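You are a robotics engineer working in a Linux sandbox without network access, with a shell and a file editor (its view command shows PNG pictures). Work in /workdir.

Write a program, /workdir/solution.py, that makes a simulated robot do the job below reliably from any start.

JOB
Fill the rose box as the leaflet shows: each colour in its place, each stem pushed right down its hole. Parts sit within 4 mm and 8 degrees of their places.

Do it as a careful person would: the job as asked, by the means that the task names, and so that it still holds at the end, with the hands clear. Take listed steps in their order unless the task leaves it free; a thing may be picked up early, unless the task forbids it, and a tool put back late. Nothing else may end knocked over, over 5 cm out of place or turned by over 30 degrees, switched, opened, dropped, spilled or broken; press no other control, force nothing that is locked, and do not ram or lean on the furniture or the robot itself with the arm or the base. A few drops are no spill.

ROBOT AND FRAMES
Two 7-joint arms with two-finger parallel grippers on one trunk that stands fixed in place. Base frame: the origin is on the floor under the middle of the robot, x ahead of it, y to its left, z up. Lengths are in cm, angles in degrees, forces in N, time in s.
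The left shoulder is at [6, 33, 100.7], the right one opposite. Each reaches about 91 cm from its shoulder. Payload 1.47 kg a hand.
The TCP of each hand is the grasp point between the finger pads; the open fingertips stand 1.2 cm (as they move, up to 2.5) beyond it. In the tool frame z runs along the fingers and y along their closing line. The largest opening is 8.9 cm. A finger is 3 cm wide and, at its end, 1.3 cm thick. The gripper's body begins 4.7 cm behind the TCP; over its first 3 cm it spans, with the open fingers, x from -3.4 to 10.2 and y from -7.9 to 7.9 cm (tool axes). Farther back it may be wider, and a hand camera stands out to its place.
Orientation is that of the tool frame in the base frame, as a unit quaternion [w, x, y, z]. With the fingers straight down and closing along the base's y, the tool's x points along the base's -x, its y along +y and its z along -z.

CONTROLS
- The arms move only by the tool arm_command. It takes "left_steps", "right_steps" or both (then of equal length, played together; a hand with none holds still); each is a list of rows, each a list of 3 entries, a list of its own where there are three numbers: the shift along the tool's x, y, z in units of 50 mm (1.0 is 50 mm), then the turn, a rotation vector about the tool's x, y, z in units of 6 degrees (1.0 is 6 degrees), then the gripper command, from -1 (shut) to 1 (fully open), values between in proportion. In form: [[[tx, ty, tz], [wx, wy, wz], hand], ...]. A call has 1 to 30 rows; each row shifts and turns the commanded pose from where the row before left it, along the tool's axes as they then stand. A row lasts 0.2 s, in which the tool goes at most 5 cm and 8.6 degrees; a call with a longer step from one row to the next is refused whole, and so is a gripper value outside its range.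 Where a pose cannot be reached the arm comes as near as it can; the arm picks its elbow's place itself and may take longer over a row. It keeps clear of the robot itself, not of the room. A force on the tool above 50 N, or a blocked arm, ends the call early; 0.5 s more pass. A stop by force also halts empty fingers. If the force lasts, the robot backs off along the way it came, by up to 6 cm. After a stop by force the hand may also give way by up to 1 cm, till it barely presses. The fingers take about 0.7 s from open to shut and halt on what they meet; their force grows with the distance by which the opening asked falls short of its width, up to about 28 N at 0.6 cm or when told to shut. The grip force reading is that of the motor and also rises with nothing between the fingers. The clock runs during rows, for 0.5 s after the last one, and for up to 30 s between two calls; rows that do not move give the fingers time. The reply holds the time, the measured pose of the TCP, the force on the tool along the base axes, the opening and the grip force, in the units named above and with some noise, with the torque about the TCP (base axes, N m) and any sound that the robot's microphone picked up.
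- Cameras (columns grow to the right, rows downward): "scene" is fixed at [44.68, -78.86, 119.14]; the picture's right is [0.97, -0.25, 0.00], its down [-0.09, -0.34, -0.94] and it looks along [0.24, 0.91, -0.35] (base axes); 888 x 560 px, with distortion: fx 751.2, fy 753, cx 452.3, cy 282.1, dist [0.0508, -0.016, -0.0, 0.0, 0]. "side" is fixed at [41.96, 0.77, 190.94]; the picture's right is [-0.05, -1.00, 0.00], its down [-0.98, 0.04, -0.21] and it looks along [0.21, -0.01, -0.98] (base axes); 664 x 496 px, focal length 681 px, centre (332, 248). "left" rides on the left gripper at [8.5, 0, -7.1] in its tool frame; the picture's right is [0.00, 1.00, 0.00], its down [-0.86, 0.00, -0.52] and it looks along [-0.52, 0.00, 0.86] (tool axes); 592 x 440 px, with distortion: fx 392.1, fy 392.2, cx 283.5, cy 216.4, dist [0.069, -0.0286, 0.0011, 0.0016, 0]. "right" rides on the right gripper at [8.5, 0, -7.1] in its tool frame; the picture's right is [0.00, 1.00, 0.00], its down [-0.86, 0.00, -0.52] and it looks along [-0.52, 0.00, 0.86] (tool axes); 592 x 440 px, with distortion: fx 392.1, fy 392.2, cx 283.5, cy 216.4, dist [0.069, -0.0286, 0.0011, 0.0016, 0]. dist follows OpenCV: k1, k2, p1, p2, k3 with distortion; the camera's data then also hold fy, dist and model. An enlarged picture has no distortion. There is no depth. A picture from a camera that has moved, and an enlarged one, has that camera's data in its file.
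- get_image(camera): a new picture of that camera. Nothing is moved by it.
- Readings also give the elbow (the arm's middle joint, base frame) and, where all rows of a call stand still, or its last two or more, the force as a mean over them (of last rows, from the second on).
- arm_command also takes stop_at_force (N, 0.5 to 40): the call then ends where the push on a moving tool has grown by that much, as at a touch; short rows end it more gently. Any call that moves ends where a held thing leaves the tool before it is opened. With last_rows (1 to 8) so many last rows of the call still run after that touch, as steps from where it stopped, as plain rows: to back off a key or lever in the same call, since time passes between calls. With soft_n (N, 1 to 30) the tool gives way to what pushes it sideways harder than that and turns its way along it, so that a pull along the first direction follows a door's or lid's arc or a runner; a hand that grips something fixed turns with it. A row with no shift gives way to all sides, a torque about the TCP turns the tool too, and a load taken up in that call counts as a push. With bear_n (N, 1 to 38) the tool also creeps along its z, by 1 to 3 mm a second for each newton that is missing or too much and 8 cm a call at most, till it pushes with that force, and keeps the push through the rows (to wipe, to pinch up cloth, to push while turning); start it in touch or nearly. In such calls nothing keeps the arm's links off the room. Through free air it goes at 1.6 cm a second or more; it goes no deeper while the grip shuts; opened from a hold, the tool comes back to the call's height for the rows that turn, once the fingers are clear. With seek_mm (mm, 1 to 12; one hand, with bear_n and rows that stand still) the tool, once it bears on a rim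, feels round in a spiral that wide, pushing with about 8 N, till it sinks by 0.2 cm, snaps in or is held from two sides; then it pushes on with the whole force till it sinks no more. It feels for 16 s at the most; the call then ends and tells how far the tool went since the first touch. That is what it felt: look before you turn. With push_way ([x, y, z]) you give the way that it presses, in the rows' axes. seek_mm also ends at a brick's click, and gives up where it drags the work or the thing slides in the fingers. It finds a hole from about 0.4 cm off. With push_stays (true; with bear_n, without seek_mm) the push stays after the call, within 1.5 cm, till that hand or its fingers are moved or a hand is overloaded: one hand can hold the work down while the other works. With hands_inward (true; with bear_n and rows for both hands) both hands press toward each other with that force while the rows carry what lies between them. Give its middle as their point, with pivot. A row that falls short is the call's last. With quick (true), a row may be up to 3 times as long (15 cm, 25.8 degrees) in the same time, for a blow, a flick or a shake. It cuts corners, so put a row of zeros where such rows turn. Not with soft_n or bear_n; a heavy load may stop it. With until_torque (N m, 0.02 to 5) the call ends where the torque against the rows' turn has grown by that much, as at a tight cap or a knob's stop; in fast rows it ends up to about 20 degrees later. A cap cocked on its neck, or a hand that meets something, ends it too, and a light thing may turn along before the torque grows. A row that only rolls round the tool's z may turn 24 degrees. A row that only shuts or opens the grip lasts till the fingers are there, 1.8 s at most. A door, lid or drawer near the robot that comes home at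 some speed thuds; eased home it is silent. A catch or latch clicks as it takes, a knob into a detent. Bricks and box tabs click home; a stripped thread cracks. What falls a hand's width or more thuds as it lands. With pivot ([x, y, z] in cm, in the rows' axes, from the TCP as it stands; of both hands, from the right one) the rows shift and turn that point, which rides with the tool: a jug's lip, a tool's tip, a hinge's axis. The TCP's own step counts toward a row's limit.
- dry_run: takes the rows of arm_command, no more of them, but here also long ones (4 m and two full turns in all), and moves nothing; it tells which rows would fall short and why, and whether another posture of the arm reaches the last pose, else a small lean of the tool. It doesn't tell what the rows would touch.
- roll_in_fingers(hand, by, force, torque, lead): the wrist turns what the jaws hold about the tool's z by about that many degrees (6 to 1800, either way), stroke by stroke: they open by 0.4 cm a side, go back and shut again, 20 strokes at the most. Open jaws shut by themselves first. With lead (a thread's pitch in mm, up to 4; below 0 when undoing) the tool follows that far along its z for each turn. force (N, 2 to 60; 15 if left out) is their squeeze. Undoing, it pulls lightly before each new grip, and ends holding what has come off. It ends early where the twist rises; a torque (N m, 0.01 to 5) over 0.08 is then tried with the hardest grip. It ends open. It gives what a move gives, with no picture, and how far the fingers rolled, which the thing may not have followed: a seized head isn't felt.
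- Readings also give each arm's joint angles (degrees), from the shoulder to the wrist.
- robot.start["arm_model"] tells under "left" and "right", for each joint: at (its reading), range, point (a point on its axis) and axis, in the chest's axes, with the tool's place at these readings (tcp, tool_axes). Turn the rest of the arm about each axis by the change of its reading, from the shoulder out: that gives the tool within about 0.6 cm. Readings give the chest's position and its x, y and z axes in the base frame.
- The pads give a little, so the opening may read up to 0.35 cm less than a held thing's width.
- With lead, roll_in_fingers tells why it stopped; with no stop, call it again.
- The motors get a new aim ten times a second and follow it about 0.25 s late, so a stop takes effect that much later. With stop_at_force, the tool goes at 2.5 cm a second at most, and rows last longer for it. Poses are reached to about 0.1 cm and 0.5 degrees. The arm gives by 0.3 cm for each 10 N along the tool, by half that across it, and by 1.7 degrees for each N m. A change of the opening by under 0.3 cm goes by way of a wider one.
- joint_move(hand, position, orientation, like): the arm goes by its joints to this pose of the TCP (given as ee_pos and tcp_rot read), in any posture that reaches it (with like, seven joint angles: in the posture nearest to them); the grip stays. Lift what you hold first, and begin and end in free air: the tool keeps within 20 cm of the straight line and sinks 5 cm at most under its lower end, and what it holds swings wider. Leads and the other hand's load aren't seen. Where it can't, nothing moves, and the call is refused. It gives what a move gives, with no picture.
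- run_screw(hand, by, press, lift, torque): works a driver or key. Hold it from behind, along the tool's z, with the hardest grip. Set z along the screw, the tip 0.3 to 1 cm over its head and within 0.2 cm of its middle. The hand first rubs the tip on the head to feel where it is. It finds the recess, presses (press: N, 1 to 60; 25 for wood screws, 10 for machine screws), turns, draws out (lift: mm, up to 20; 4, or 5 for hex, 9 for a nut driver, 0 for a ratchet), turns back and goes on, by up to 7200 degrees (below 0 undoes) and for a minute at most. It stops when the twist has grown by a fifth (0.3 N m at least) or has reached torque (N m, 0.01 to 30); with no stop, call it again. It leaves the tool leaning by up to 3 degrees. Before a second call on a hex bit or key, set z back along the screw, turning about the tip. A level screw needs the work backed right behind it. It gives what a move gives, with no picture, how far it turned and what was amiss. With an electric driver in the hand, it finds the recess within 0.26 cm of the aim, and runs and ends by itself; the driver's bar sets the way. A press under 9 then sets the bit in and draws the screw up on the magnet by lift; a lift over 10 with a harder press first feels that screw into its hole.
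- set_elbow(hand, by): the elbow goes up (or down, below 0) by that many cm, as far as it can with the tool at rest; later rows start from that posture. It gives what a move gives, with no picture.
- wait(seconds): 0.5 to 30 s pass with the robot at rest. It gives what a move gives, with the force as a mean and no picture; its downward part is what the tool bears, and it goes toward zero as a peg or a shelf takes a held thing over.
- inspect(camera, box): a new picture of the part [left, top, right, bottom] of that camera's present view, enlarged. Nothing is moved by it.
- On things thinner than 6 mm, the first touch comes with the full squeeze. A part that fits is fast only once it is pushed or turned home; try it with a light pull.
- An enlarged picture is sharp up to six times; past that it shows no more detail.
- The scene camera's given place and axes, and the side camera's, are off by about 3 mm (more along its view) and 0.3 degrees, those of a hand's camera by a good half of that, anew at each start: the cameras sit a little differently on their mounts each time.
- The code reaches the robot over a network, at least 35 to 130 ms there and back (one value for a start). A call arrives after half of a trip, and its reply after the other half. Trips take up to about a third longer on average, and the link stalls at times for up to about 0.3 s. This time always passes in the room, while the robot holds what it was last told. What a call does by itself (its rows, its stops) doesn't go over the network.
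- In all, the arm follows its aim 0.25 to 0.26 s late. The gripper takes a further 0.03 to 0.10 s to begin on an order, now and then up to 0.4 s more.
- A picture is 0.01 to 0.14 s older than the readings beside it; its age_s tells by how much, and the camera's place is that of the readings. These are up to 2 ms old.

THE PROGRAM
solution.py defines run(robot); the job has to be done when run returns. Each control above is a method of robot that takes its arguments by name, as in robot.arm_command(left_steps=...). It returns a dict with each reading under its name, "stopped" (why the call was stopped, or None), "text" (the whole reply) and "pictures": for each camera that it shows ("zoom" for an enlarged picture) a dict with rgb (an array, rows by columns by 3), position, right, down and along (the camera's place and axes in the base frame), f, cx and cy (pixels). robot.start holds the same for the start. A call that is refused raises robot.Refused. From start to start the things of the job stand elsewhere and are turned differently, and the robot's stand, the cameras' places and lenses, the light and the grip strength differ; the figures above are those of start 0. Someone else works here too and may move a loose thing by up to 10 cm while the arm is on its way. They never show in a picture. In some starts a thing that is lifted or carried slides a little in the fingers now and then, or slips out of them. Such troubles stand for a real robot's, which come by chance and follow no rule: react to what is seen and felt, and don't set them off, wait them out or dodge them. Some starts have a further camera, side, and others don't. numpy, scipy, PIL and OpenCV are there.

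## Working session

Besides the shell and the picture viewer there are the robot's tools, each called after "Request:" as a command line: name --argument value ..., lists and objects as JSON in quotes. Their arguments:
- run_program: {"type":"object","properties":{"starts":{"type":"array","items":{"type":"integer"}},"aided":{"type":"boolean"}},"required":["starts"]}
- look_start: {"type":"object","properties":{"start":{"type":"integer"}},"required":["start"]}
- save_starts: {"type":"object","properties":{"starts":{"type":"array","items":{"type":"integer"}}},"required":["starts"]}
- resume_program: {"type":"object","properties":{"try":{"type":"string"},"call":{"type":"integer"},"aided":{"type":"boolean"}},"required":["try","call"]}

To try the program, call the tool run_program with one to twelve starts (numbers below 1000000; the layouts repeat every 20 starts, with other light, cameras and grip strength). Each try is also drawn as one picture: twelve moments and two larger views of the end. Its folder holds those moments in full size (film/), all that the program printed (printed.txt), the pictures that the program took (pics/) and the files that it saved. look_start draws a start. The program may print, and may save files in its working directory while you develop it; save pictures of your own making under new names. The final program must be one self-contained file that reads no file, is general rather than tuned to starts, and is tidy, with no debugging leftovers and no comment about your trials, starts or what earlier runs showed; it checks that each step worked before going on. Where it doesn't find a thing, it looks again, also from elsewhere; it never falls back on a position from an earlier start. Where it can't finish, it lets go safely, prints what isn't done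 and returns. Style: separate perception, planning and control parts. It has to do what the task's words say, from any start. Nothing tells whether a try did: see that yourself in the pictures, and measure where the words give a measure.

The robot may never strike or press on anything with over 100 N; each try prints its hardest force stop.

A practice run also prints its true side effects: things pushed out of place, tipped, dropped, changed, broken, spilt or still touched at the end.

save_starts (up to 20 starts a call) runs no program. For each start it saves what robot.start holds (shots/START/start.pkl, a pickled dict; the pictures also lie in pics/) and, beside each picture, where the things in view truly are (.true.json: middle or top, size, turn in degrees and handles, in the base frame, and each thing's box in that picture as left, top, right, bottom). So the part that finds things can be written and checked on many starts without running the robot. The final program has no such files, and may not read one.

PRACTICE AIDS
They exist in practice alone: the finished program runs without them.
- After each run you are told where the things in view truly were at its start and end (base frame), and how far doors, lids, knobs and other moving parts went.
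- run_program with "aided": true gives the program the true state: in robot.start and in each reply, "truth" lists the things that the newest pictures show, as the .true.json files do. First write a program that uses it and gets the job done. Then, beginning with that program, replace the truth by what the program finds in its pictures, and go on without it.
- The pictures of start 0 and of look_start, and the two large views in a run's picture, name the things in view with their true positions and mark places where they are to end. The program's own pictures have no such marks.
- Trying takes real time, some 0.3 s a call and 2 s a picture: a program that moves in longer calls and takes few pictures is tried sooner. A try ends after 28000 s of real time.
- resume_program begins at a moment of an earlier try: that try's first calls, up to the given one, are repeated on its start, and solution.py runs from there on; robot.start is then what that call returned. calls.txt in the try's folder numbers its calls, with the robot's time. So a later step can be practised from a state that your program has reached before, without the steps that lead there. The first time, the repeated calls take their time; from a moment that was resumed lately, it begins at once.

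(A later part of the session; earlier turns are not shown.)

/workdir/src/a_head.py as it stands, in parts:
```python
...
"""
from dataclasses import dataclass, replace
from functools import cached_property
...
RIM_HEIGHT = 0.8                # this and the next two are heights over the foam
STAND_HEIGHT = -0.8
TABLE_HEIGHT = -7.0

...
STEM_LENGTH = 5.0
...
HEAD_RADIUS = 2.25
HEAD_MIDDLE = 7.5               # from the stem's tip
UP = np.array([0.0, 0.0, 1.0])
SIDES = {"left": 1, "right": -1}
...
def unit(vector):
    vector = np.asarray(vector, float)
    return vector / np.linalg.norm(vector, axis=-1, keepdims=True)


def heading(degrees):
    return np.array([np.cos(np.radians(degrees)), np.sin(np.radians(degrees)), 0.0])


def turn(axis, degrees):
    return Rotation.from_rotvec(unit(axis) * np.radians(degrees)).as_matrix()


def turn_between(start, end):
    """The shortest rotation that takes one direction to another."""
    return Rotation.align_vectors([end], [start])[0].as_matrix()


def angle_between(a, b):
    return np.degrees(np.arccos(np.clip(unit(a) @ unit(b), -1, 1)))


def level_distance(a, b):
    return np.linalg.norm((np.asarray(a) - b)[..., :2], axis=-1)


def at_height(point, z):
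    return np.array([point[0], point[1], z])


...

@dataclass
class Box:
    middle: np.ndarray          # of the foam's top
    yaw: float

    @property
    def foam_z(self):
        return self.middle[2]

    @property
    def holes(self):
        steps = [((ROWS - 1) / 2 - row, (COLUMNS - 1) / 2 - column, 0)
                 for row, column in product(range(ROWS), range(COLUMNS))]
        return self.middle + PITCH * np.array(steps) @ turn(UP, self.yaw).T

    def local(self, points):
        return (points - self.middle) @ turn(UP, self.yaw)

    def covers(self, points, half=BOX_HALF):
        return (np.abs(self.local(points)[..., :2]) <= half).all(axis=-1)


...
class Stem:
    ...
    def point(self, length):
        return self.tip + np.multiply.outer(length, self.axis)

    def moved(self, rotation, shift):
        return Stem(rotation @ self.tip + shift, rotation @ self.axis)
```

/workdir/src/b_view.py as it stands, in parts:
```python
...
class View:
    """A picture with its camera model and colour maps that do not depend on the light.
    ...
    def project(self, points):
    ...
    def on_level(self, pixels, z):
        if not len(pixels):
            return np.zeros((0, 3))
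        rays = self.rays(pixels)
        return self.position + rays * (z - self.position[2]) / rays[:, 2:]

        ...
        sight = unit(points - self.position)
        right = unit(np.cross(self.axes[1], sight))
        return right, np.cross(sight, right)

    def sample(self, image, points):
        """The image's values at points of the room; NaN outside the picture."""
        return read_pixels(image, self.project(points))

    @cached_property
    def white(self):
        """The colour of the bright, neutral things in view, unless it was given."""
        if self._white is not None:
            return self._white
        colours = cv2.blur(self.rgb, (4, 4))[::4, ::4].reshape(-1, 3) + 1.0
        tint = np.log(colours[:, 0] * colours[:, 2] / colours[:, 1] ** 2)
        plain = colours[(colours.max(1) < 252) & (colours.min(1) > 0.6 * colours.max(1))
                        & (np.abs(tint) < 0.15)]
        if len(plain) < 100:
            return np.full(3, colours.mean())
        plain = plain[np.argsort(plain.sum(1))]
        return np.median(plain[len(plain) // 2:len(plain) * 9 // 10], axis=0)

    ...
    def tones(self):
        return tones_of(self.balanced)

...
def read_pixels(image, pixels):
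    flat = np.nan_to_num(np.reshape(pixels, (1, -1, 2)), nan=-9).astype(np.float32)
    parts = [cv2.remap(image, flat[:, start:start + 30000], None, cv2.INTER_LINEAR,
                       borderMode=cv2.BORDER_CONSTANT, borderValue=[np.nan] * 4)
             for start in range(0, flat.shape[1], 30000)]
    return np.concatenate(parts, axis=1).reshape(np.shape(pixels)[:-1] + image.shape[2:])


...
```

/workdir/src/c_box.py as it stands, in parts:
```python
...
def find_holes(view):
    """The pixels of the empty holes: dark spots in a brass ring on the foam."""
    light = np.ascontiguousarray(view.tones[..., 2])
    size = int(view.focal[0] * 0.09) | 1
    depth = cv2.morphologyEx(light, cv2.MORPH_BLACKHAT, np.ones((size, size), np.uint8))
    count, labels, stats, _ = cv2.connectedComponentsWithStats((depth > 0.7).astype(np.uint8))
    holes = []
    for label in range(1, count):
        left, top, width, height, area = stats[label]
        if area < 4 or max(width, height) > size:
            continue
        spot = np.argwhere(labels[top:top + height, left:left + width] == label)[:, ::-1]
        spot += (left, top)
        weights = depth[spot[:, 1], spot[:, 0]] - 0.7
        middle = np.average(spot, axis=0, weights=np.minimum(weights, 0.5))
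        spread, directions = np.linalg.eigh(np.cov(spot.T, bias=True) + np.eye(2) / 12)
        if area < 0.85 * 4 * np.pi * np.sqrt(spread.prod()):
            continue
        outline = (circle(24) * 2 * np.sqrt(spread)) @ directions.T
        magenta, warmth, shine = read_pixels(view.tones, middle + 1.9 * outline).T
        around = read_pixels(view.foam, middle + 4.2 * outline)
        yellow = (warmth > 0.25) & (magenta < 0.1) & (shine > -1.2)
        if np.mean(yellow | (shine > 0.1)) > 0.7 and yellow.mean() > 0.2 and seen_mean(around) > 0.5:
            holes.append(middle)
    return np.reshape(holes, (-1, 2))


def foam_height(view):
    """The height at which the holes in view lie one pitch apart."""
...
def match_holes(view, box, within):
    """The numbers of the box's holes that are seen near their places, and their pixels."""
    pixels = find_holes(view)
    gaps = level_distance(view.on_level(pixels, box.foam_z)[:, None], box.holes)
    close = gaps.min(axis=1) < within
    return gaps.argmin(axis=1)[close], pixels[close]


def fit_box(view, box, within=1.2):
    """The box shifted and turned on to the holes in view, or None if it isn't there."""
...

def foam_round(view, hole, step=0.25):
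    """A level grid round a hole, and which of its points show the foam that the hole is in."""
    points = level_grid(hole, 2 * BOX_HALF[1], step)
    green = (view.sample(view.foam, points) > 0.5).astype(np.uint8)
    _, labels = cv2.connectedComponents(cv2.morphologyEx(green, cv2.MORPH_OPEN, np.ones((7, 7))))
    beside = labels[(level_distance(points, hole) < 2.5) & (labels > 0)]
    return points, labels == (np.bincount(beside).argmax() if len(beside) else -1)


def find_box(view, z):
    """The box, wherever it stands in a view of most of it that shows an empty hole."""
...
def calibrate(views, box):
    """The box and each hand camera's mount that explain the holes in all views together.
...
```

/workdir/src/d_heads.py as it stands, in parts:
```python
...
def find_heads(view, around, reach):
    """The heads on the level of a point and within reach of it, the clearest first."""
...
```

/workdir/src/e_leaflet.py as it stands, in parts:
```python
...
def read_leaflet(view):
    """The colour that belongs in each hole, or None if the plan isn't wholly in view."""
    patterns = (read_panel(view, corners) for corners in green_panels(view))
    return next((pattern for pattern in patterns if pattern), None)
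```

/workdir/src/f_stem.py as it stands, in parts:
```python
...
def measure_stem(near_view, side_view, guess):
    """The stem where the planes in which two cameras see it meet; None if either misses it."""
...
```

View /workdir/pics/m.png

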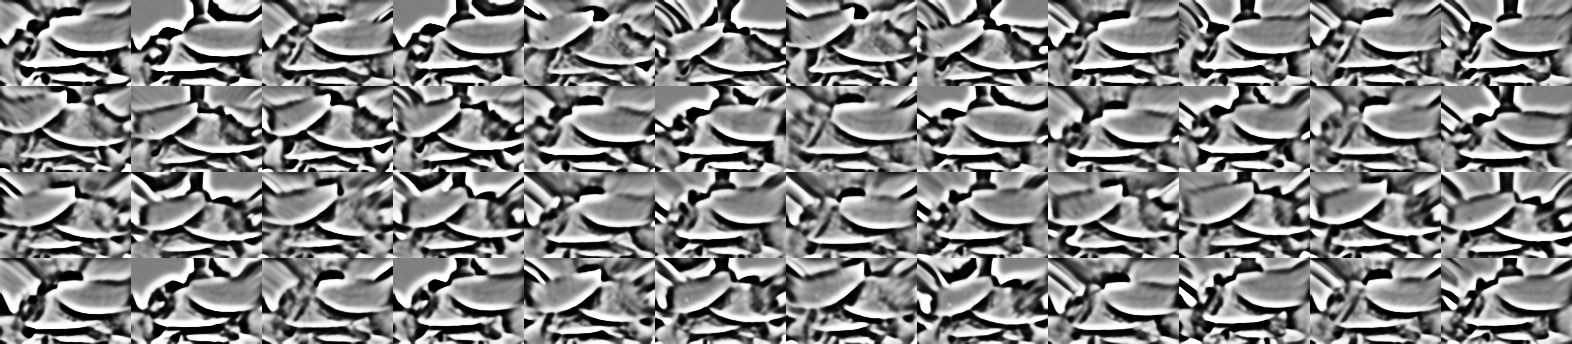

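```bash
cd /workdir && cat > src/g_spin.py <<'EOF'


def head_spin(earlier, later, stem):
    """How far a held head has turned about its stem between two views from its own hand.

    stem is where the rose stood in the earlier view. Without a clear match it is zero.
    """
    front = unit(np.cross(np.cross(stem.axis, earlier.position - stem.tip), stem.axis))
    spins, heights = np.arange(-65, 66), np.arange(-1.8, 1.6, 0.04)
    outward = Rotation.from_rotvec(np.outer(np.radians(spins), stem.axis)).apply(front)
    radii = np.sqrt(HEAD_RADIUS ** 2 - 0.5 * heights ** 2) - 0.15
    pixels = earlier.project(stem.point(HEAD_MIDDLE + heights)[:, None]
                             + radii[:, None, None] * outward)

    def petal_edges(view):
        shade = np.nan_to_num(read_pixels(view.light, pixels))
        fine, coarse = (cv2.GaussianBlur(shade, (0, 0), blur) for blur in (1, 4))
        return np.tanh(8 * (fine - coarse))

    margin = 30
    matches = cv2.matchTemplate(petal_edges(later), petal_edges(earlier)[20:-20, margin:-margin],
                                cv2.TM_CCOEFF_NORMED)
    return matches.max(axis=0).argmax() - margin if matches.max() > 0.4 else 0
EOF
python3 - <<'EOF'
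import re
s=open('src/b_view.py').read()
s=s.replace("""    @cached_property
    def foam(self):""","""    @cached_property
    def light(self):
        return np.ascontiguousarray(self.tones[..., 2])

    @cached_property
    def foam(self):""")
open('src/b_view.py','w').write(s)
s=open('src/c_box.py').read()
s=s.replace("    light = np.ascontiguousarray(view.tones[..., 2])\n","").replace("morphologyEx(light,","morphologyEx(view.light,")
s=s.replace("""def foam_round(""","""def anchored(view, box, number):
    \"\"\"The view shifted so that it shows a hole exactly in its place; None if it isn't seen.\"\"\"
    numbers, pixels = match_holes(view, box, 0.8)
    if number not in numbers:
        return None
    shifted = copy(view)
    seen = view.on_level(pixels[numbers == number], box.foam_z)[0]
    shifted.position = view.position + box.holes[number] - seen
    return shifted


def foam_round(""")
open('src/c_box.py','w').write(s)
s=open('src/a_head.py').read()
s=s.replace("from dataclasses import dataclass, replace","from collections import Counter\nfrom copy import copy\nfrom dataclasses import dataclass")
s=s.replace("""STAND_HEIGHT = -0.8
""","""STAND_HEIGHT = -0.8
""")
s=s.replace("""@dataclass
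class Box:""","""@dataclass
class Pose:
    position: np.ndarray
    rotation: np.ndarray

    def raised(self, height):
        return Pose(self.position + height * UP, self.rotation)

    def to_room(self, stem):
        return Stem(self.rotation @ stem.tip + self.position, self.rotation @ stem.axis)

    def to_tool(self, stem):
        return Stem((stem.tip - self.position) @ self.rotation, stem.axis @ self.rotation)


@dataclass
class Box:""")
s=s[:s.index("\n    def moved(self")]
open('src/a_head.py','w').write(s)
EOF
cat > src/h_plan.py <<'EOF'


# --------------------------------------------------------------------------------------------
# Planning
# --------------------------------------------------------------------------------------------

HAND_YAW = 47                   # the fingers close diagonally, between the neighbouring heads
HAND_LEAN = 15
MOST_TWIST = 11
GRIP_LENGTH = 9.2               # from the stem's tip to the TCP
VIEW_HEIGHT = 9.0               # of the TCP over its grip, to look at a head
CARRY_HEIGHT = 6.0              # of a held stem's tip over the foam
HOVER_HEIGHT = 2.0
READY_JOINTS = [10, 0, -10, 90, 0, 70, 135]


def pointing(yaw, lean):
    """The fingers down, then leaning toward a heading; the camera follows behind them."""
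    return turn(UP, yaw) @ turn([0, 1, 0], -lean) @ np.diag([-1.0, 1.0, -1.0])


def side_pose(side, origin, x, y, z, yaw, lean):
    """A pose given for the left hand, mirrored for the right one."""
    return Pose(origin + np.array([x, side * y, z], float), pointing(-side * yaw, lean))


def rest_pose(side):
    return side_pose(side, 0, 50, 30, 103, HAND_YAW, HAND_LEAN)


def box_search_poses(side):
    return [side_pose(side, 0, x, y, z, HAND_YAW, lean) for x, y, z, lean in
            [(60, 10, 102, 15), (62, 8, 110, 10), (52, 10, 106, 15), (66, 4, 106, 15),
             (60, 20, 108, 15)]]


def calibration_poses(side, box):
    return [side_pose(side, box.middle, *place) for place in
            [(-3.5, 8, 19, 90, 0), (-7.5, 10, 21, HAND_YAW, HAND_LEAN), (-1.5, 18, 19, 35, 30)]]


def leaflet_poses(side, box):
    return [side_pose(side, box.middle, *place) for place in
            [(-3, 20, 22, 35, 35), (-8, 14, 22, 35, 40), (-3, 26, 22, 50, 40)]]


def stand_poses(side, box):
    return [side_pose(side, box.middle, x, y, z, HAND_YAW, 5) for x, y, z in
            [(-5.5, 26, 21), (-5.5, 28, 28), (-13, 32, 24), (1, 32, 24), (-10, 20, 24)]]


def watch_pose(side, box):
    """From here a hand's camera looks across the other hand's half of the box."""
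    return side_pose(side, box.middle, -13.4, 7, 13.5, HAND_YAW, 35)


def working_rotation(side, yaw):
    """The hand's orientation at a thing turned by yaw, as far as the wrist follows it."""
    return pointing(-side * np.clip(HAND_YAW - side * yaw, 36, 100), HAND_LEAN)


def grip_pose(side, middle, yaw):
    return Pose(middle + (GRIP_LENGTH - HEAD_MIDDLE) * UP, working_rotation(side, yaw))


def upright_pose(held, rotation, tip):
    """The pose nearest to an orientation in which the held stem stands upright on a point."""
    rotation = turn_between(rotation @ held.axis, UP) @ rotation
    return Pose(tip - rotation @ held.tip, rotation)


def filling_order():
    """The far row first, as in the leaflet; the hands change over once in each row."""
    return [1, 0, 2, 3, 6, 7, 5, 4]


def seated_head(box, number):
    return box.holes[number] + (HEAD_MIDDLE - STEM_LENGTH) * UP
EOF
cat > src/i_arm.py <<'EOF'


# --------------------------------------------------------------------------------------------
# Control: one arm
# --------------------------------------------------------------------------------------------

ROW_SHIFT, ROW_TURN, MOST_ROWS = 5.0, 6.0, 30
WIDEST = 8.9


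class Arm:
    """An arm with its gripper and camera. aim is the pose that its next rows start from."""

    def __init__(self, robot, hand):
        self.robot, self.hand, self.side = robot, hand, SIDES[hand]
        self.mount, self.white = np.zeros(6), None
        self.grip = 1.0
        self._read(robot.start)
        self.aim = self.pose

    def _read(self, reply):
        rotation = Rotation.from_quat(np.roll(reply[f"{self.hand}_tcp_rot"], -1)).as_matrix()
        self.pose = Pose(np.array(reply[f"{self.hand}_ee_pos"], float), rotation)
        self.force = np.array(reply[f"{self.hand}_ft_force"], float)
        self.opening = reply[f"{self.hand}_opening"]
        self.stopped = reply.get("stopped")

    def _play(self, rows, **options):
        self._read(self.robot.arm_command(**{f"{self.hand}_steps": rows}, **options))

    def _still(self):
        return [[[0, 0, 0], [0, 0, 0], self.grip]]

    def _rows(self, goal, step):
        shift = goal.position - self.aim.position
        spin = Rotation.from_matrix(self.aim.rotation.T @ goal.rotation).as_rotvec(degrees=True)
        count = int(max(np.linalg.norm(shift) / step, np.linalg.norm(spin) / 8)) + 1
        turned = Rotation.from_rotvec(np.outer(np.arange(count) / count, spin), degrees=True)
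        shifts = turned.inv().apply(shift @ self.aim.rotation) / count / ROW_SHIFT
        return [[row.tolist(), (spin / count / ROW_TURN).tolist(), self.grip] for row in shifts]

    def move(self, goal, step=4.0, force=None):
        """Go straight to a pose, stopping at a force if given. Tells whether it got there."""
        distance = np.linalg.norm(goal.position - self.aim.position)
        rows = self._rows(goal, step) + self._still()
        for first in range(0, len(rows), MOST_ROWS):
            self._play(rows[first:first + MOST_ROWS], **({"stop_at_force": force} if force else {}))
            if self.stopped:
                break
        error = self.pose.position - goal.position
        if self.stopped or np.linalg.norm(error) > 1.5:
            self.aim = self.pose
            return False
        # Each move lands with its own scatter, so only a share of the error is taken as drift.
        share = 0 if np.linalg.norm(self.force) > 2 else 0.45 if distance < 5 else 0.15
        self.aim = Pose(goal.position + share * error, goal.rotation)
        return True

    def swing(self, goal, like=READY_JOINTS):
        """Go to a pose by the joints, through free air."""
        quaternion = np.roll(Rotation.from_matrix(goal.rotation).as_quat(), 1)
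        self._read(self.robot.joint_move(hand=self.hand, position=goal.position.tolist(),
                                         orientation=quaternion.tolist(), like=like))
        self.aim = self.pose if self.stopped else goal

    def set_opening(self, width, wait=True):
        self.grip = float(np.clip(2 * width / WIDEST - 1, -1, 1))
        if wait:
            self._play(self._still())

    @property
    def holds_head(self):
        return self.grip == -1 and abs(self.opening - 2 * HEAD_RADIUS) < 1.0

    def look(self):
        picture = self.robot.get_image(camera=self.hand)["pictures"][self.hand]
        view = View(picture, self.mount, self.white)
        self.white = view.white
        return view

    def look_closely(self, point):
        """An enlarged view round a point; the whole view if the point is at or past its edge."""
        view = self.look()
        size = np.array(view.rgb.shape[1::-1])
        middle = view.project(point)
        if not np.all((0 < middle) & (middle < size)):
            return view
        corner = np.clip(middle - size / 6, 0, size * 2 / 3)
        box = np.r_[corner, corner + size / 3].astype(int).tolist()
        return View(self.robot.inspect(camera=self.hand, box=box)["pictures"]["zoom"],
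                    self.mount, self.white)
EOF
cat > src/j_job.py <<'EOF'


# --------------------------------------------------------------------------------------------
# Control: the job
# --------------------------------------------------------------------------------------------

APPROACH_OPENING, RELEASE_OPENING = 6.0, 5.6
TOUCH_FORCE, PUSH_FORCE = 5, 12
TRIES = 4


class Trouble(Exception):
    """A step did not work."""


@dataclass
class Grasp:
    held: Stem                  # in the tool's frame
    view: View                  # from the hand, as the fingers shut
    stem: Stem                  # where the rose stood in that view
    spin: float = 0.0


class Job:
    def __init__(self, robot):
        self.robot = robot
        self.arms = [Arm(robot, hand) for hand in SIDES]
        self.box = self.first_box = self.pattern = None
        self.stock = {hand: [] for hand in SIDES}

    def other(self, arm):
        return self.arms[1 - self.arms.index(arm)]

    # ---- Survey

    def survey(self):
        for arm in self.arms:
            arm.swing(rest_pose(arm.side))
        box = self.search_box(self.arms)
        views = []
        for arm in sorted(self.arms, key=lambda arm: abs(arm.aim.position[1])):
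            for pose in calibration_poses(arm.side, box):
                arm.move(pose)
                views.append((arm.hand, arm.look()))
            arm.move(stand_poses(arm.side, box)[0])
            views.append((arm.hand, arm.look()))
        self.box, mounts, _ = calibrate(views, box)
        self.first_box = self.box
        for arm in self.arms:
            arm.mount = mounts[arm.hand]
            self.count_stock(arm)
        self.pattern = self.search_leaflet([view for _, view in views])

    def search_box(self, arms):
        for tries in zip(*(box_search_poses(arm.side) for arm in arms)):
            for arm, pose in zip(arms, tries):
                arm.move(pose)
                view = arm.look()
                z = self.box.foam_z if self.box else foam_height(view)
                box = z and find_box(view, z)
                if box:
                    return box
                arm.move(rest_pose(arm.side))
        raise Trouble("the box was not found")

    def search_leaflet(self, views):
        readings = [read_leaflet(view) for view in views]
        for arm in self.arms:
            for pose in leaflet_poses(arm.side, self.box):
                if not any(readings):
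                    arm.move(pose)
                    readings.append(read_leaflet(arm.look()))
                    arm.move(rest_pose(arm.side))
        if not any(readings):
            raise Trouble("the leaflet could not be read")
        return Counter(tuple(reading) for reading in readings if reading).most_common(1)[0][0]

    def count_stock(self, arm):
        """Note the roses that the hand sees standing on its side of the box."""
        around = at_height(arm.pose.position + 4 * heading(-arm.side * HAND_YAW),
                           self.box.foam_z + STAND_TIP_HEIGHT + HEAD_MIDDLE)
        self.stock[arm.hand] = [head for head in find_heads(arm.look(), around, 16)
                                if arm.side * (head.middle[1] - self.box.middle[1]) > 0
                                and not self.box.covers(head.middle)]

    # ---- Picking

    def choose_rose(self, number):
        """A rose of the hole's colour and the arm for it, looking again if none is known."""
        colour, hole = self.pattern[number], self.box.holes[number]
        for arm in sorted(self.arms, key=lambda arm: level_distance(rest_pose(arm.side).position, hole)):
            for pose in [None] + stand_poses(arm.side, self.first_box):
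                if pose:
                    arm.move(pose)
                    self.count_stock(arm)
                heads = [head for head in self.stock[arm.hand] if head.colour == colour]
                if heads:
                    head = min(heads, key=lambda head: level_distance(head.middle, hole))
                    self.stock[arm.hand] = [rest for rest in self.stock[arm.hand] if rest is not head]
                    return arm, head
        raise Trouble(f"no {colour} rose was found")

    def pick(self, arm, head):
        arm.set_opening(APPROACH_OPENING, wait=False)
        arm.move(grip_pose(arm.side, head.middle, self.first_box.yaw).raised(VIEW_HEIGHT))
        watcher = self.other(arm)
        watcher.set_opening(WIDEST, wait=False)
        watcher.move(watch_pose(watcher.side, self.box))
        seen = find_heads(arm.look(), head.middle, 2.5)
        if not seen or seen[0].colour != head.colour:
            self.stock[arm.hand] = []
            raise Trouble(f"the {head.colour} rose is no longer where it stood")
        grip = grip_pose(arm.side, seen[0].middle, self.first_box.yaw)
        arrived = (arm.move(grip.raised(4.5)) and arm.move(grip.raised(0.5), 0.5, TOUCH_FORCE)
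                   and arm.move(grip))
        if arrived:
            arm.set_opening(0)
        if not arm.holds_head:
            self.stock[arm.hand] = []
            raise Trouble(f"the {head.colour} rose could not be gripped")
        stem = Stem(arm.pose.position - GRIP_LENGTH * UP, UP)
        grasp = Grasp(arm.pose.to_tool(stem), arm.look(), stem)
        self.carry(arm, grip.raised(CARRY_HEIGHT - STAND_TIP_HEIGHT), step=1.5)
        return grasp

    def carry(self, arm, goal, step=3.0, force=None):
        arrived = arm.move(goal, step, force)
        if not arm.holds_head:
            raise Trouble("the rose slipped out of the fingers")
        return arrived

    # ---- Placing

    def tip_pose(self, arm, grasp, number, height):
        """The pose that holds the stem upright with its tip at a height over its hole."""
        twist = np.clip(grasp.spin, -MOST_TWIST, MOST_TWIST)
        return upright_pose(grasp.held, working_rotation(arm.side, self.box.yaw - twist),
                            self.box.holes[number] + height * UP)

    def bring_over(self, arm, grasp, number):
        """Carry the rose over its hole, following the box if it has been moved."""
        for _ in range(TRIES):
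            self.carry(arm, self.tip_pose(arm, grasp, number, CARRY_HEIGHT))
            expected = self.box.holes[number]
            box = fit_box(arm.look(), self.box)
            if not box:
                watcher = self.other(arm)
                self.carry(arm, Pose(rest_pose(arm.side).position, arm.aim.rotation))
                box = self.search_box([watcher])
                watcher.move(watch_pose(watcher.side, box))
            self.box = box
            if level_distance(box.holes[number], expected) < 1:
                return
        raise Trouble("the box does not stay in its place")

    def sight_stem(self, arm, grasp, number):
        """Hold the stem close over its hole and measure how it lies in the fingers."""
        for _ in range(TRIES):
            goal = self.tip_pose(arm, grasp, number, HOVER_HEIGHT)
            if not self.carry(arm, goal, 0.5, TOUCH_FORCE):
                return False
            near = arm.look()
            box = fit_box(near, self.box)
            if not box:
                return False
            self.box = box
            side = self.other(arm).look_closely(box.holes[number] + 3.5 * UP)
            guess = arm.pose.to_room(grasp.held)
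            stem = measure_stem(*(anchored(view, box, number) or view for view in (near, side)), guess)
            if not stem:
                return False
            grasp.held = arm.pose.to_tool(stem)
            grasp.spin = head_spin(grasp.view, near, grasp.stem)
            if np.linalg.norm(stem.tip - guess.tip) < 0.6 and angle_between(stem.axis, guess.axis) < 3:
                return True
        return False

    def depth(self, arm, grasp):
        return self.box.foam_z - arm.pose.to_room(grasp.held).tip[2]

    def insert(self, arm, grasp, number):
        """Feel the stem into its hole and push it home. Tells whether it went in."""
        for height in (1.2, 0.7):
            self.carry(arm, self.tip_pose(arm, grasp, number, height))
        self.carry(arm, self.tip_pose(arm, grasp, number, -2), 0.5, TOUCH_FORCE)
        if self.depth(arm, grasp) < 1.2:
            return False
        self.carry(arm, self.tip_pose(arm, grasp, number, -STEM_LENGTH - 1.5), 0.5, PUSH_FORCE)
        return True

    def place(self, arm, grasp, number):
        for _ in range(TRIES):
            self.bring_over(arm, grasp, number)
            if self.sight_stem(arm, grasp, number) and self.insert(arm, grasp, number):
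                return
            self.carry(arm, arm.aim.raised(CARRY_HEIGHT + self.depth(arm, grasp)), step=1.5)
        raise Trouble("the stem did not find its hole")

    def let_go(self, arm):
        arm.set_opening(RELEASE_OPENING)
        height = self.box.foam_z - STEM_LENGTH + GRIP_LENGTH + VIEW_HEIGHT
        arm.move(arm.aim.raised(max(height - arm.aim.position[2], 0)), step=2)

    def fill(self, number):
        arm, head = self.choose_rose(number)
        grasp = self.pick(arm, head)
        self.place(arm, grasp, number)
        self.let_go(arm)
        seen = find_heads(arm.look(), seated_head(self.box, number), 1.5)

    def withdraw(self):
        for arm in self.arms:
            rest = rest_pose(arm.side)
            arm.move(Pose(at_height(arm.aim.position, rest.position[2] - 4), arm.aim.rotation))
            arm.move(rest)


def run(robot):
    job = Job(robot)
    job.survey()
    for number in filling_order():
        job.fill(number)
    job.withdraw()
EOF
sed -i 's/^STAND_HEIGHT = -0.8$/STAND_HEIGHT = -0.8\nSTAND_TIP_HEIGHT = -5.8/' src/a_head.py
cat > dev.py <<'EOF'


# ===================== development harness =====================
import pickle as _pk, traceback as _tb, time as _time
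_LOG=[]; _F=None; _S={'n':0,'truth':None}
def _p(*a): print(*a,file=_F,flush=True)
def _fmt(x):
    if isinstance(x,View): return 'View#%s'%x.picture.get('_n')
    if isinstance(x,Arm): return x.hand
    if isinstance(x,(Job,Grasp)): return ''
    if isinstance(x,(list,tuple)): return '['+' '.join(_fmt(i) for i in x)+']'
    if isinstance(x,Head): return f'{x.colour}{np.round(x.middle,2)}:{x.score:.2f}'
    if isinstance(x,Box): return f'Box{np.round(x.middle,2)}/{x.yaw:.1f}'
    if isinstance(x,Stem): return f'Stem{np.round(x.tip,2)}{np.round(np.degrees(x.axis[:2]),1)}z{x.axis[2]:.2f}'
    if isinstance(x,Pose): return f'Pose{np.round(x.position,2)}'
    if isinstance(x,dict): return str({k:_fmt(v) for k,v in x.items()})
    if isinstance(x,np.ndarray): return str(np.round(x,2))
    if isinstance(x,float): return '%.2f'%x
    return str(x)
def _wrapf(name):
    if name not in globals(): return
    f=globals()[name]
    def g(*a,**k):
        r=f(*a,**k); _p('   ~',name,_fmt(a[:1]),'->',_fmt(r)); return r
    globals()[name]=g
def _wrapm(cls,name):
    if not hasattr(cls,name): return
    f=getattr(cls,name)
    def g(self,*a,**k):
        _p('>',name,_fmt(a))
        try: r=f(self,*a,**k)
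        except Exception as e: _p('<!',name,repr(e)); raise
        if r is not None and _fmt(r): _p('<',name,_fmt(r))
        return r
    setattr(cls,name,g)
class _Proxy:
    def __init__(s,r): s._r=r; s.start=r.start; s.Refused=r.Refused
    def __getattr__(s,name):
        f=getattr(s._r,name)
        def g(**k):
            if '_before' in globals(): _before(s._r,name,k)
            _S['n']+=1
            r=f(**k); n=_S['n']
            if r.get('truth'): _S['truth']=r['truth']
            if name in('get_image','inspect'):
                for p in r['pictures'].values(): p['_n']=n
                a=_S['job'].arms[0 if k['camera']=='left' else 1]
                _LOG.append(dict(n=n,hand=k['camera'],zoom=name=='inspect',mount=a.mount,white=a.white,pose=(a.pose.position,a.pose.rotation),box=_S['job'].box and (_S['job'].box.middle,_S['job'].box.yaw),truth=r.get('truth')))
                if r.get('truth') and name=='get_image':
                    t=[t for t in r['truth'] if t['name'].endswith('rose') and level_distance(t['centre'],a.pose.position)<3]
                    if t: _p('   T',n,[(t['name'][0],t['centre'],t['yaw'],t['tilt']) for t in t])
            elif name=='dry_run': _p(n,'dry_run',r['text'][:300].replace('\n',' '))
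            else:
                h=k.get('hand') or ('left' if 'left_steps' in k else 'right')
                snd=[l for l in r['text'].split('\n') if 'sound' in l.lower() or 'heard' in l.lower() or 'thud' in l or 'click' in l]
                st=r.get('stopped'); st=st and ('FORCE' if 'as much as' in st else st[:150])
                _p(n,h[0],name[:5],r['clock'],r[h+'_ee_pos'],'F',r[h+'_ft_force'],'op',r[h+'_opening'],r[h+'_finger_force'],'j7',r[h+'_joint angles'][6],st or '',*snd)
            return r
        return g
_run=run
def run(robot):
    global _F
    _F=open('log.txt','w'); np.set_printoptions(precision=2,suppress=True,linewidth=200)
    for n in 'fit_box find_box foam_height calibrate find_heads read_leaflet measure_stem head_spin find_fallen'.split(): _wrapf(n)
    for n in 'survey search_box search_leaflet choose_rose pick bring_over sight_stem insert let_go fill withdraw depth press_home recover check is_seated lay_out pick_fallen search_fallen'.split(): _wrapm(Job,n)
    init=Job.__init__
    def init2(self,r): init(self,r); _S['job']=self
    Job.__init__=init2
    try: _run(_Proxy(robot))
    except Exception: _p(_tb.format_exc()); print(_tb.format_exc()[-600:])
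    finally: _pk.dump(_LOG,open('log.pkl','wb'))
EOF
cat > build.sh <<'EOF'
#!/bin/bash
# build.sh [extra files...] : concatenates src/*.py (+ extras) into solution.py
cd /workdir; cat src/*.py "$@" > solution.py; python3 -m pyflakes solution.py 2>/dev/null; python3 -c "import solution"; wc -l solution.py
EOF
chmod +x build.sh; ./build.sh dev.py
```

```text
1046 solution.py
```

Request:
run_program --starts '[1]'

```text
start 1: the program ran to its end; ended at 261 s after 206 calls; force stops 0; side effects: none; picture: runs/010_start1/film.png
truly, at the start (base frame, cm): rose box middle [69.5, 0.4, 78.3], turned -90.0 degrees; red rose middle [65.4, -27.1, 79.7], turned -90.0 degrees; pink rose middle [65.7, 20.4, 79.7], turned -90.0 degrees; white rose middle [73.7, 20.3, 79.7], turned -90.0 degrees; pink rose middle [73.4, -19.7, 79.7], turned -90.0 degrees; pink rose middle [73.7, 27.8, 79.7], turned -90.0 degrees; white rose middle [65.4, -19.6, 79.7], turned -90.0 degrees; pink rose middle [73.4, -27.2, 79.7], turned -90.0 degrees; red rose middle [65.7, 27.9, 79.7], turned -90.0 degrees; flower stand middle [69.7, 24.1, 77.5], turned -90.0 degrees
truly, at the end (base frame, cm): rose box middle [69.6, 0.4, 78.3], turned -90.0 degrees; red rose middle [66.3, -9.2, 80.5], turned -90.0 degrees; pink rose middle [72.9, 3.6, 80.5], turned -90.0 degrees; white rose middle [66.4, 3.6, 80.5], turned -90.0 degrees; pink rose middle [72.8, -9.3, 80.5], turned -90.0 degrees; pink rose middle [66.5, 10.0, 80.5], turned -87.0 degrees; white rose middle [72.8, -2.8, 80.5], turned -90.0 degrees; pink rose middle [66.4, -2.9, 80.5], turned -91.0 degrees; red rose middle [72.9, 10.0, 80.5], turned -90.0 degrees; flower stand middle [69.7, 24.1, 77.5],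 turned -91.0 degrees; flower stand middle [69.4, -23.4, 77.5], turned -90.0 degrees
```

```bash
cd /workdir && head -130 runs/010_start1/log.txt | cut -c1-200; grep -E "measure_stem|head_spin|< depth" runs/010_start1/log.txt
```

```text
> survey []
1 l joint 6.0 [50.05, 29.97, 103.04] F [-0.7, -0.1, -0.5] op 8.87 0.1 j7 122.9 
2 r joint 7.9 [50.01, -29.97, 103.01] F [-0.2, -1.5, 0.3] op 8.9 0.0 j7 122.6 
> search_box [[left right]]
3 l arm_c 9.9 [60.02, 9.9, 101.95] F [0.3, 0.0, -0.8] op 8.87 0.1 j7 155.3 
   ~ foam_height [View#4] -> 81.36
   ~ fit_box [View#4] -> Box[69.33  0.58 81.36]/-0.4
   ~ find_box [View#4] -> Box[69.33  0.58 81.36]/-0.4
< search_box Box[69.33  0.58 81.36]/-0.4
5 l arm_c 13.0 [65.85, 8.6, 100.36] F [-0.4, 0.8, 0.4] op 8.87 0.0 j7 121.0 
7 l arm_c 15.1 [61.84, 10.66, 102.26] F [-0.1, 1.0, 0.0] op 8.87 0.0 j7 155.0 
9 l arm_c 16.8 [67.79, 18.64, 100.34] F [-0.5, -0.7, -0.1] op 8.87 0.0 j7 149.2 
11 l arm_c 18.5 [63.8, 26.61, 102.48] F [-0.3, 0.6, 0.3] op 8.87 0.1 j7 142.4 
13 r arm_c 20.9 [65.85, -7.47, 100.33] F [-0.6, -1.3, -0.2] op 8.9 0.0 j7 120.2 
15 r arm_c 23.0 [61.86, -9.53, 102.39] F [0.3, -0.2, -0.5] op 8.9 0.0 j7 156.0 
17 r arm_c 24.5 [67.85, -17.39, 100.38] F [0.3, 0.5, -0.5] op 8.9 0.1 j7 149.7 
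19 r arm_c 26.2 [63.91, -25.34, 102.35] F [-0.3, -0.4, 0.5] op 8.9 0.0 j7 142.5 
   ~ calibrate [[[left View#6] [left View#8] [left View#10] [left View#12] [right View#14] [right View#16] [right View#18] [right View#20]]] -> [Box[69.53  0.47 81.02]/-0.3 {'left': '[ 0.03 -0.11  0.4
   ~ find_heads [View#21] -> [pink[65.71 20.27 82.72]:1.00 red[65.84 27.97 82.72]:1.00 pink[73.78 27.95 82.72]:1.00 white[73.68 20.43 82.72]:0.79]
   ~ find_heads [View#22] -> [pink[ 73.43 -19.64  82.72]:1.00 red[ 65.5  -27.19  82.72]:1.00 pink[ 73.45 -27.21  82.72]:1.00 white[ 65.51 -19.44  82.72]:0.75]
> search_leaflet [[View#6 View#8 View#10 View#12 View#14 View#16 View#18 View#20]]
   ~ read_leaflet [View#6] -> None
   ~ read_leaflet [View#8] -> [red pink white pink pink white pink red]
   ~ read_leaflet [View#10] -> [red pink white pink pink white pink red]
   ~ read_leaflet [View#12] -> None
   ~ read_leaflet [View#14] -> None
   ~ read_leaflet [View#16] -> None
   ~ read_leaflet [View#18] -> [red pink white pink pink white pink red]
   ~ read_leaflet [View#20] -> [red pink white pink pink white pink red]
< search_leaflet [red pink white pink pink white pink red]
> fill [1]
> choose_rose [1]
< choose_rose [left pink[65.71 20.27 82.72]:1.00]
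> pick [left pink[65.71 20.27 82.72]:1.00]
23 l arm_c 30.2 [65.74, 20.32, 93.42] F [-0.1, -1.2, -0.4] op 5.98 0.1 j7 143.1 
24 r arm_c 32.2 [56.13, -6.57, 94.54] F [0.2, 0.1, 0.5] op 8.9 0.0 j7 129.8 
   ~ find_heads [View#25] -> [pink[65.72 20.38 82.72]:1.00]
26 l arm_c 33.6 [65.75, 20.3, 88.94] F [0.5, 0.3, -0.5] op 5.98 0.1 j7 144.1 
27 l arm_c 36.2 [65.72, 20.39, 84.94] F [0.3, 0.1, 0.2] op 5.98 0.0 j7 144.1 
28 l arm_c 37.2 [65.7, 20.38, 84.38] F [-0.3, -0.1, 0.3] op 5.98 0.0 j7 144.2 
29 l arm_c 38.7 [65.7, 20.38, 84.39] F [-0.9, 0.5, -0.3] op 4.49 28.4 j7 144.2 
31 l arm_c 41.2 [65.66, 20.39, 96.22] F [0.6, -0.6, 0.7] op 4.49 27.7 j7 143.7 
> bring_over [left  1]
32 l arm_c 43.6 [72.62, 3.75, 96.22] F [0.0, 0.2, 0.1] op 4.49 27.9 j7 160.1 
   ~ fit_box [View#33] -> Box[69.53  0.44 81.02]/-0.3
> sight_stem [left  1]
34 l arm_c 46.4 [72.73, 3.67, 92.15] F [0.0, -0.2, -1.3] op 4.49 27.8 j7 161.1 
   ~ fit_box [View#35] -> Box[69.52  0.46 81.02]/-0.3
   ~ measure_stem [View#35] -> Stem[72.72  3.81 83.2 ][-0.7 -0.6]z1.00
   ~ head_spin [View#30] -> 0
< sight_stem True
> insert [left  1]
38 l arm_c 48.5 [72.81, 3.62, 91.19] F [-0.3, 0.0, -0.6] op 4.49 28.0 j7 160.6 
39 l arm_c 49.5 [72.9, 3.54, 90.67] F [0.3, 0.4, 0.2] op 4.49 27.6 j7 160.6 
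40 l arm_c 51.5 [72.91, 3.65, 88.01] F [-0.2, -0.5, -0.9] op 4.49 27.9 j7 160.5 
> depth [left ]
< depth 1.95
41 l arm_c 54.0 [72.94, 3.56, 85.21] F [0.4, 1.0, 1.8] op 4.49 27.8 j7 160.2 FORCE
< insert True
> let_go [left]
42 l arm_c 55.0 [72.86, 3.64, 85.07] F [0.2, -0.2, 0.5] op 5.57 0.1 j7 160.3 
43 l arm_c 56.8 [72.89, 3.63, 94.1] F [-0.4, 1.1, 0.1] op 5.57 0.1 j7 159.7 
   ~ find_heads [View#44] -> [pink[72.89  3.65 83.52]:0.97]
> fill [0]
> choose_rose [0]
< choose_rose [left red[65.84 27.97 82.72]:1.00]
> pick [left red[65.84 27.97 82.72]:1.00]
45 l arm_c 59.4 [65.78, 28.03, 93.49] F [0.3, -0.2, -0.6] op 6.03 0.1 j7 134.4 
46 r arm_c 60.4 [56.12, -6.57, 94.54] F [0.1, 0.0, 0.6] op 8.9 0.0 j7 129.8 
   ~ find_heads [View#47] -> [red[65.78 27.98 82.72]:1.00]
48 l arm_c 61.7 [65.69, 27.95, 88.97] F [0.1, -0.3, 0.4] op 6.03 0.1 j7 134.3 
49 l arm_c 64.3 [65.73, 27.97, 85.03] F [-0.1, 0.7, -0.3] op 6.03 0.1 j7 134.2 
50 l arm_c 65.4 [65.74, 27.98, 84.44] F [0.6, -0.5, -1.1] op 6.03 0.0 j7 134.2 
51 l arm_c 66.9 [65.74, 27.98, 84.46] F [0.2, -0.3, 0.2] op 4.49 27.8 j7 134.2 
53 l arm_c 69.4 [65.77, 27.91, 96.28] F [0.5, 0.2, 0.6] op 4.49 27.8 j7 134.5 
> bring_over [left  0]
54 l arm_c 71.6 [72.75, 9.98, 96.08] F [-0.6, 0.0, 0.4] op 4.49 28.5 j7 155.3 
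   ~ fit_box [View#55] -> Box[69.56  0.43 81.02]/-0.3
> sight_stem [left  0]
56 l arm_c 74.2 [72.84, 10.1, 92.2] F [-0.1, 0.2, 0.6] op 4.49 27.8 j7 155.0 
   ~ fit_box [View#57] -> Box[69.56  0.45 81.02]/-0.3
   ~ measure_stem [View#57] -> Stem[72.84 10.27 83.17][-0.5 -1.4]z1.00
   ~ head_spin [View#52] -> 0
< sight_stem True
> insert [left  0]
60 l arm_c 76.3 [72.85, 10.1, 91.2] F [-0.5, 0.9, 0.1] op 4.49 28.2 j7 154.2 
61 l arm_c 77.3 [72.86, 10.1, 90.74] F [-0.2, 0.2, -0.2] op 4.49 28.0 j7 154.2 
62 l arm_c 79.3 [72.85, 10.09, 88.04] F [-0.5, -0.1, -0.5] op 4.49 27.6 j7 154.0 
> depth [left ]
< depth 2.00
63 l arm_c 81.7 [72.96, 10.03, 85.28] F [-0.2, -0.8, 1.2] op 4.49 27.7 j7 154.7 FORCE
< insert True
> let_go [left]
64 l arm_c 82.7 [72.87, 10.07, 85.16] F [0.0, -1.7, -0.3] op 5.61 0.0 j7 154.7 
65 l arm_c 84.5 [72.9, 10.07, 94.11] F [0.1, 0.9, -0.1] op 5.61 0.0 j7 154.2 
   ~ find_heads [View#66] -> [red[72.95 10.03 83.52]:0.99]
> fill [2]
> choose_rose [2]
< choose_rose [right white[ 65.51 -19.44  82.72]:0.75]
> pick [right white[ 65.51 -19.44  82.72]:0.75]
67 r arm_c 86.5 [65.49, -19.54, 93.37] F [-0.1, 0.2, 0.4] op 6.0 0.0 j7 141.2 
68 l arm_c 88.4 [56.13, 7.59, 94.5] F [-0.7, 0.2, -0.6] op 8.87 0.0 j7 130.8 
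   ~ find_heads [View#69] -> [white[ 65.42 -19.56  82.72]:0.88]
70 r arm_c 89.7 [65.39, -19.46, 88.88] F [0.8, 0.2, -0.3] op 6.0 0.0 j7 140.7 
71 r arm_c 92.1 [65.41, -19.57, 84.84] F [-0.5, 0.6, 0.3] op 6.0 0.1 j7 140.1 
72 r arm_c 93.1 [65.41, -19.55, 84.48] F [-0.2, 0.4, -1.1] op 6.0 0.1 j7 140.1 
73 r arm_c 94.9 [65.44, -19.54, 84.5] F [0.1, -0.9, 2.6] op 4.48 27.8 j7 140.1 
75 r arm_c 97.4 [65.52, -19.53, 96.24] F [0.2, -0.9, -0.9] op 4.48 27.9 j7 141.0 
> bring_over [right  2]
76 r arm_c 99.7 [72.75, -2.74, 96.17] F [-0.5, -0.2, -0.4] op 4.48 27.7 j7 158.5 
   ~ fit_box [View#77] -> Box[69.58  0.44 81.02]/-0.4
> sight_stem [right  2]
78 r arm_c 102.4 [72.73, -2.69, 92.16] F [0.2, -0.7, -0.4] op 4.48 27.8 j7 158.3 
   ~ fit_box [View#79] -> Box[69.55  0.44 81.02]/-0.4
   ~ measure_stem [View#79] -> Stem[72.64 -2.62 82.99][-0.1 -0.2]z1.00
   ~ head_spin [View#74] -> 0
< sight_stem True
> insert [right  2]
82 r arm_c 104.4 [72.8, -2.85, 91.42] F [-0.2, 0.2, -0.5] op 4.48 28.2 j7 158.1 
83 r arm_c 105.4 [72.85, -2.79, 90.92] F [-0.1, -0.9, -0.3] op 4.48 27.9 j7 158.1 
84 r arm_c 107.4 [72.81, -2.83, 88.11] F [0.6, -0.1, -0.5] op 4.48 27.8 j7 157.9 
> depth [right ]
< depth 2.07
85 r arm_c 109.9 [72.92, -2.76, 85.29] F [-0.7, 1.1, 1.0] op 4.48 27.5 j7 158.4 FORCE
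< insert True
> let_go [right]
86 r arm_c 110.9 [72.89, -2.76, 85.16] F [-0.4, 1.0, 0.2] op 5.6 0.0 j7 158.4 
87 r arm_c 112.7 [72.91, -2.75, 94.11] F [-0.6, -0.2, 0.1] op 5.6 0.1 j7 158.2 
   ~ find_heads [View#88] -> [white[73.05 -2.82 83.52]:0.66]
> fill [3]
   ~ measure_stem [View#35] -> Stem[72.72  3.81 83.2 ][-0.7 -0.6]z1.00
   ~ head_spin [View#30] -> 0
< depth 1.95
   ~ measure_stem [View#57] -> Stem[72.84 10.27 83.17][-0.5 -1.4]z1.00
   ~ head_spin [View#52] -> 0
< depth 2.00
   ~ measure_stem [View#79] -> Stem[72.64 -2.62 82.99][-0.1 -0.2]z1.00
   ~ head_spin [View#74] -> 0
< depth 2.07
   ~ measure_stem [View#101] -> Stem[72.61 -9.08 82.93][0.  0.4]z1.00
   ~ head_spin [View#96] -> 0
< depth 2.02
   ~ measure_stem [View#123] -> Stem[66.36 -2.82 83.16][-0.3  0.5]z1.00
   ~ head_spin [View#118] -> -5
< depth 1.94
   ~ measure_stem [View#145] -> Stem[66.22 -8.97 82.98][1.2 0.6]z1.00
   ~ head_spin [View#140] -> 0
< depth 2.02
   ~ measure_stem [View#167] -> Stem[66.39  3.8  83.1 ][-0.1 -0.3]z1.00
   ~ head_spin [View#162] -> -1
< depth 2.03
   ~ measure_stem [View#189] -> Stem[66.64 10.58 83.  ][-2.3 -2. ]z1.00
   ~ head_spin [View#184] -> 5
   ~ measure_stem [View#193] -> Stem[66.38 10.02 83.15][ 0.  -0.3]z1.00
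   ~ head_spin [View#184] -> 5
< depth 2.04
```

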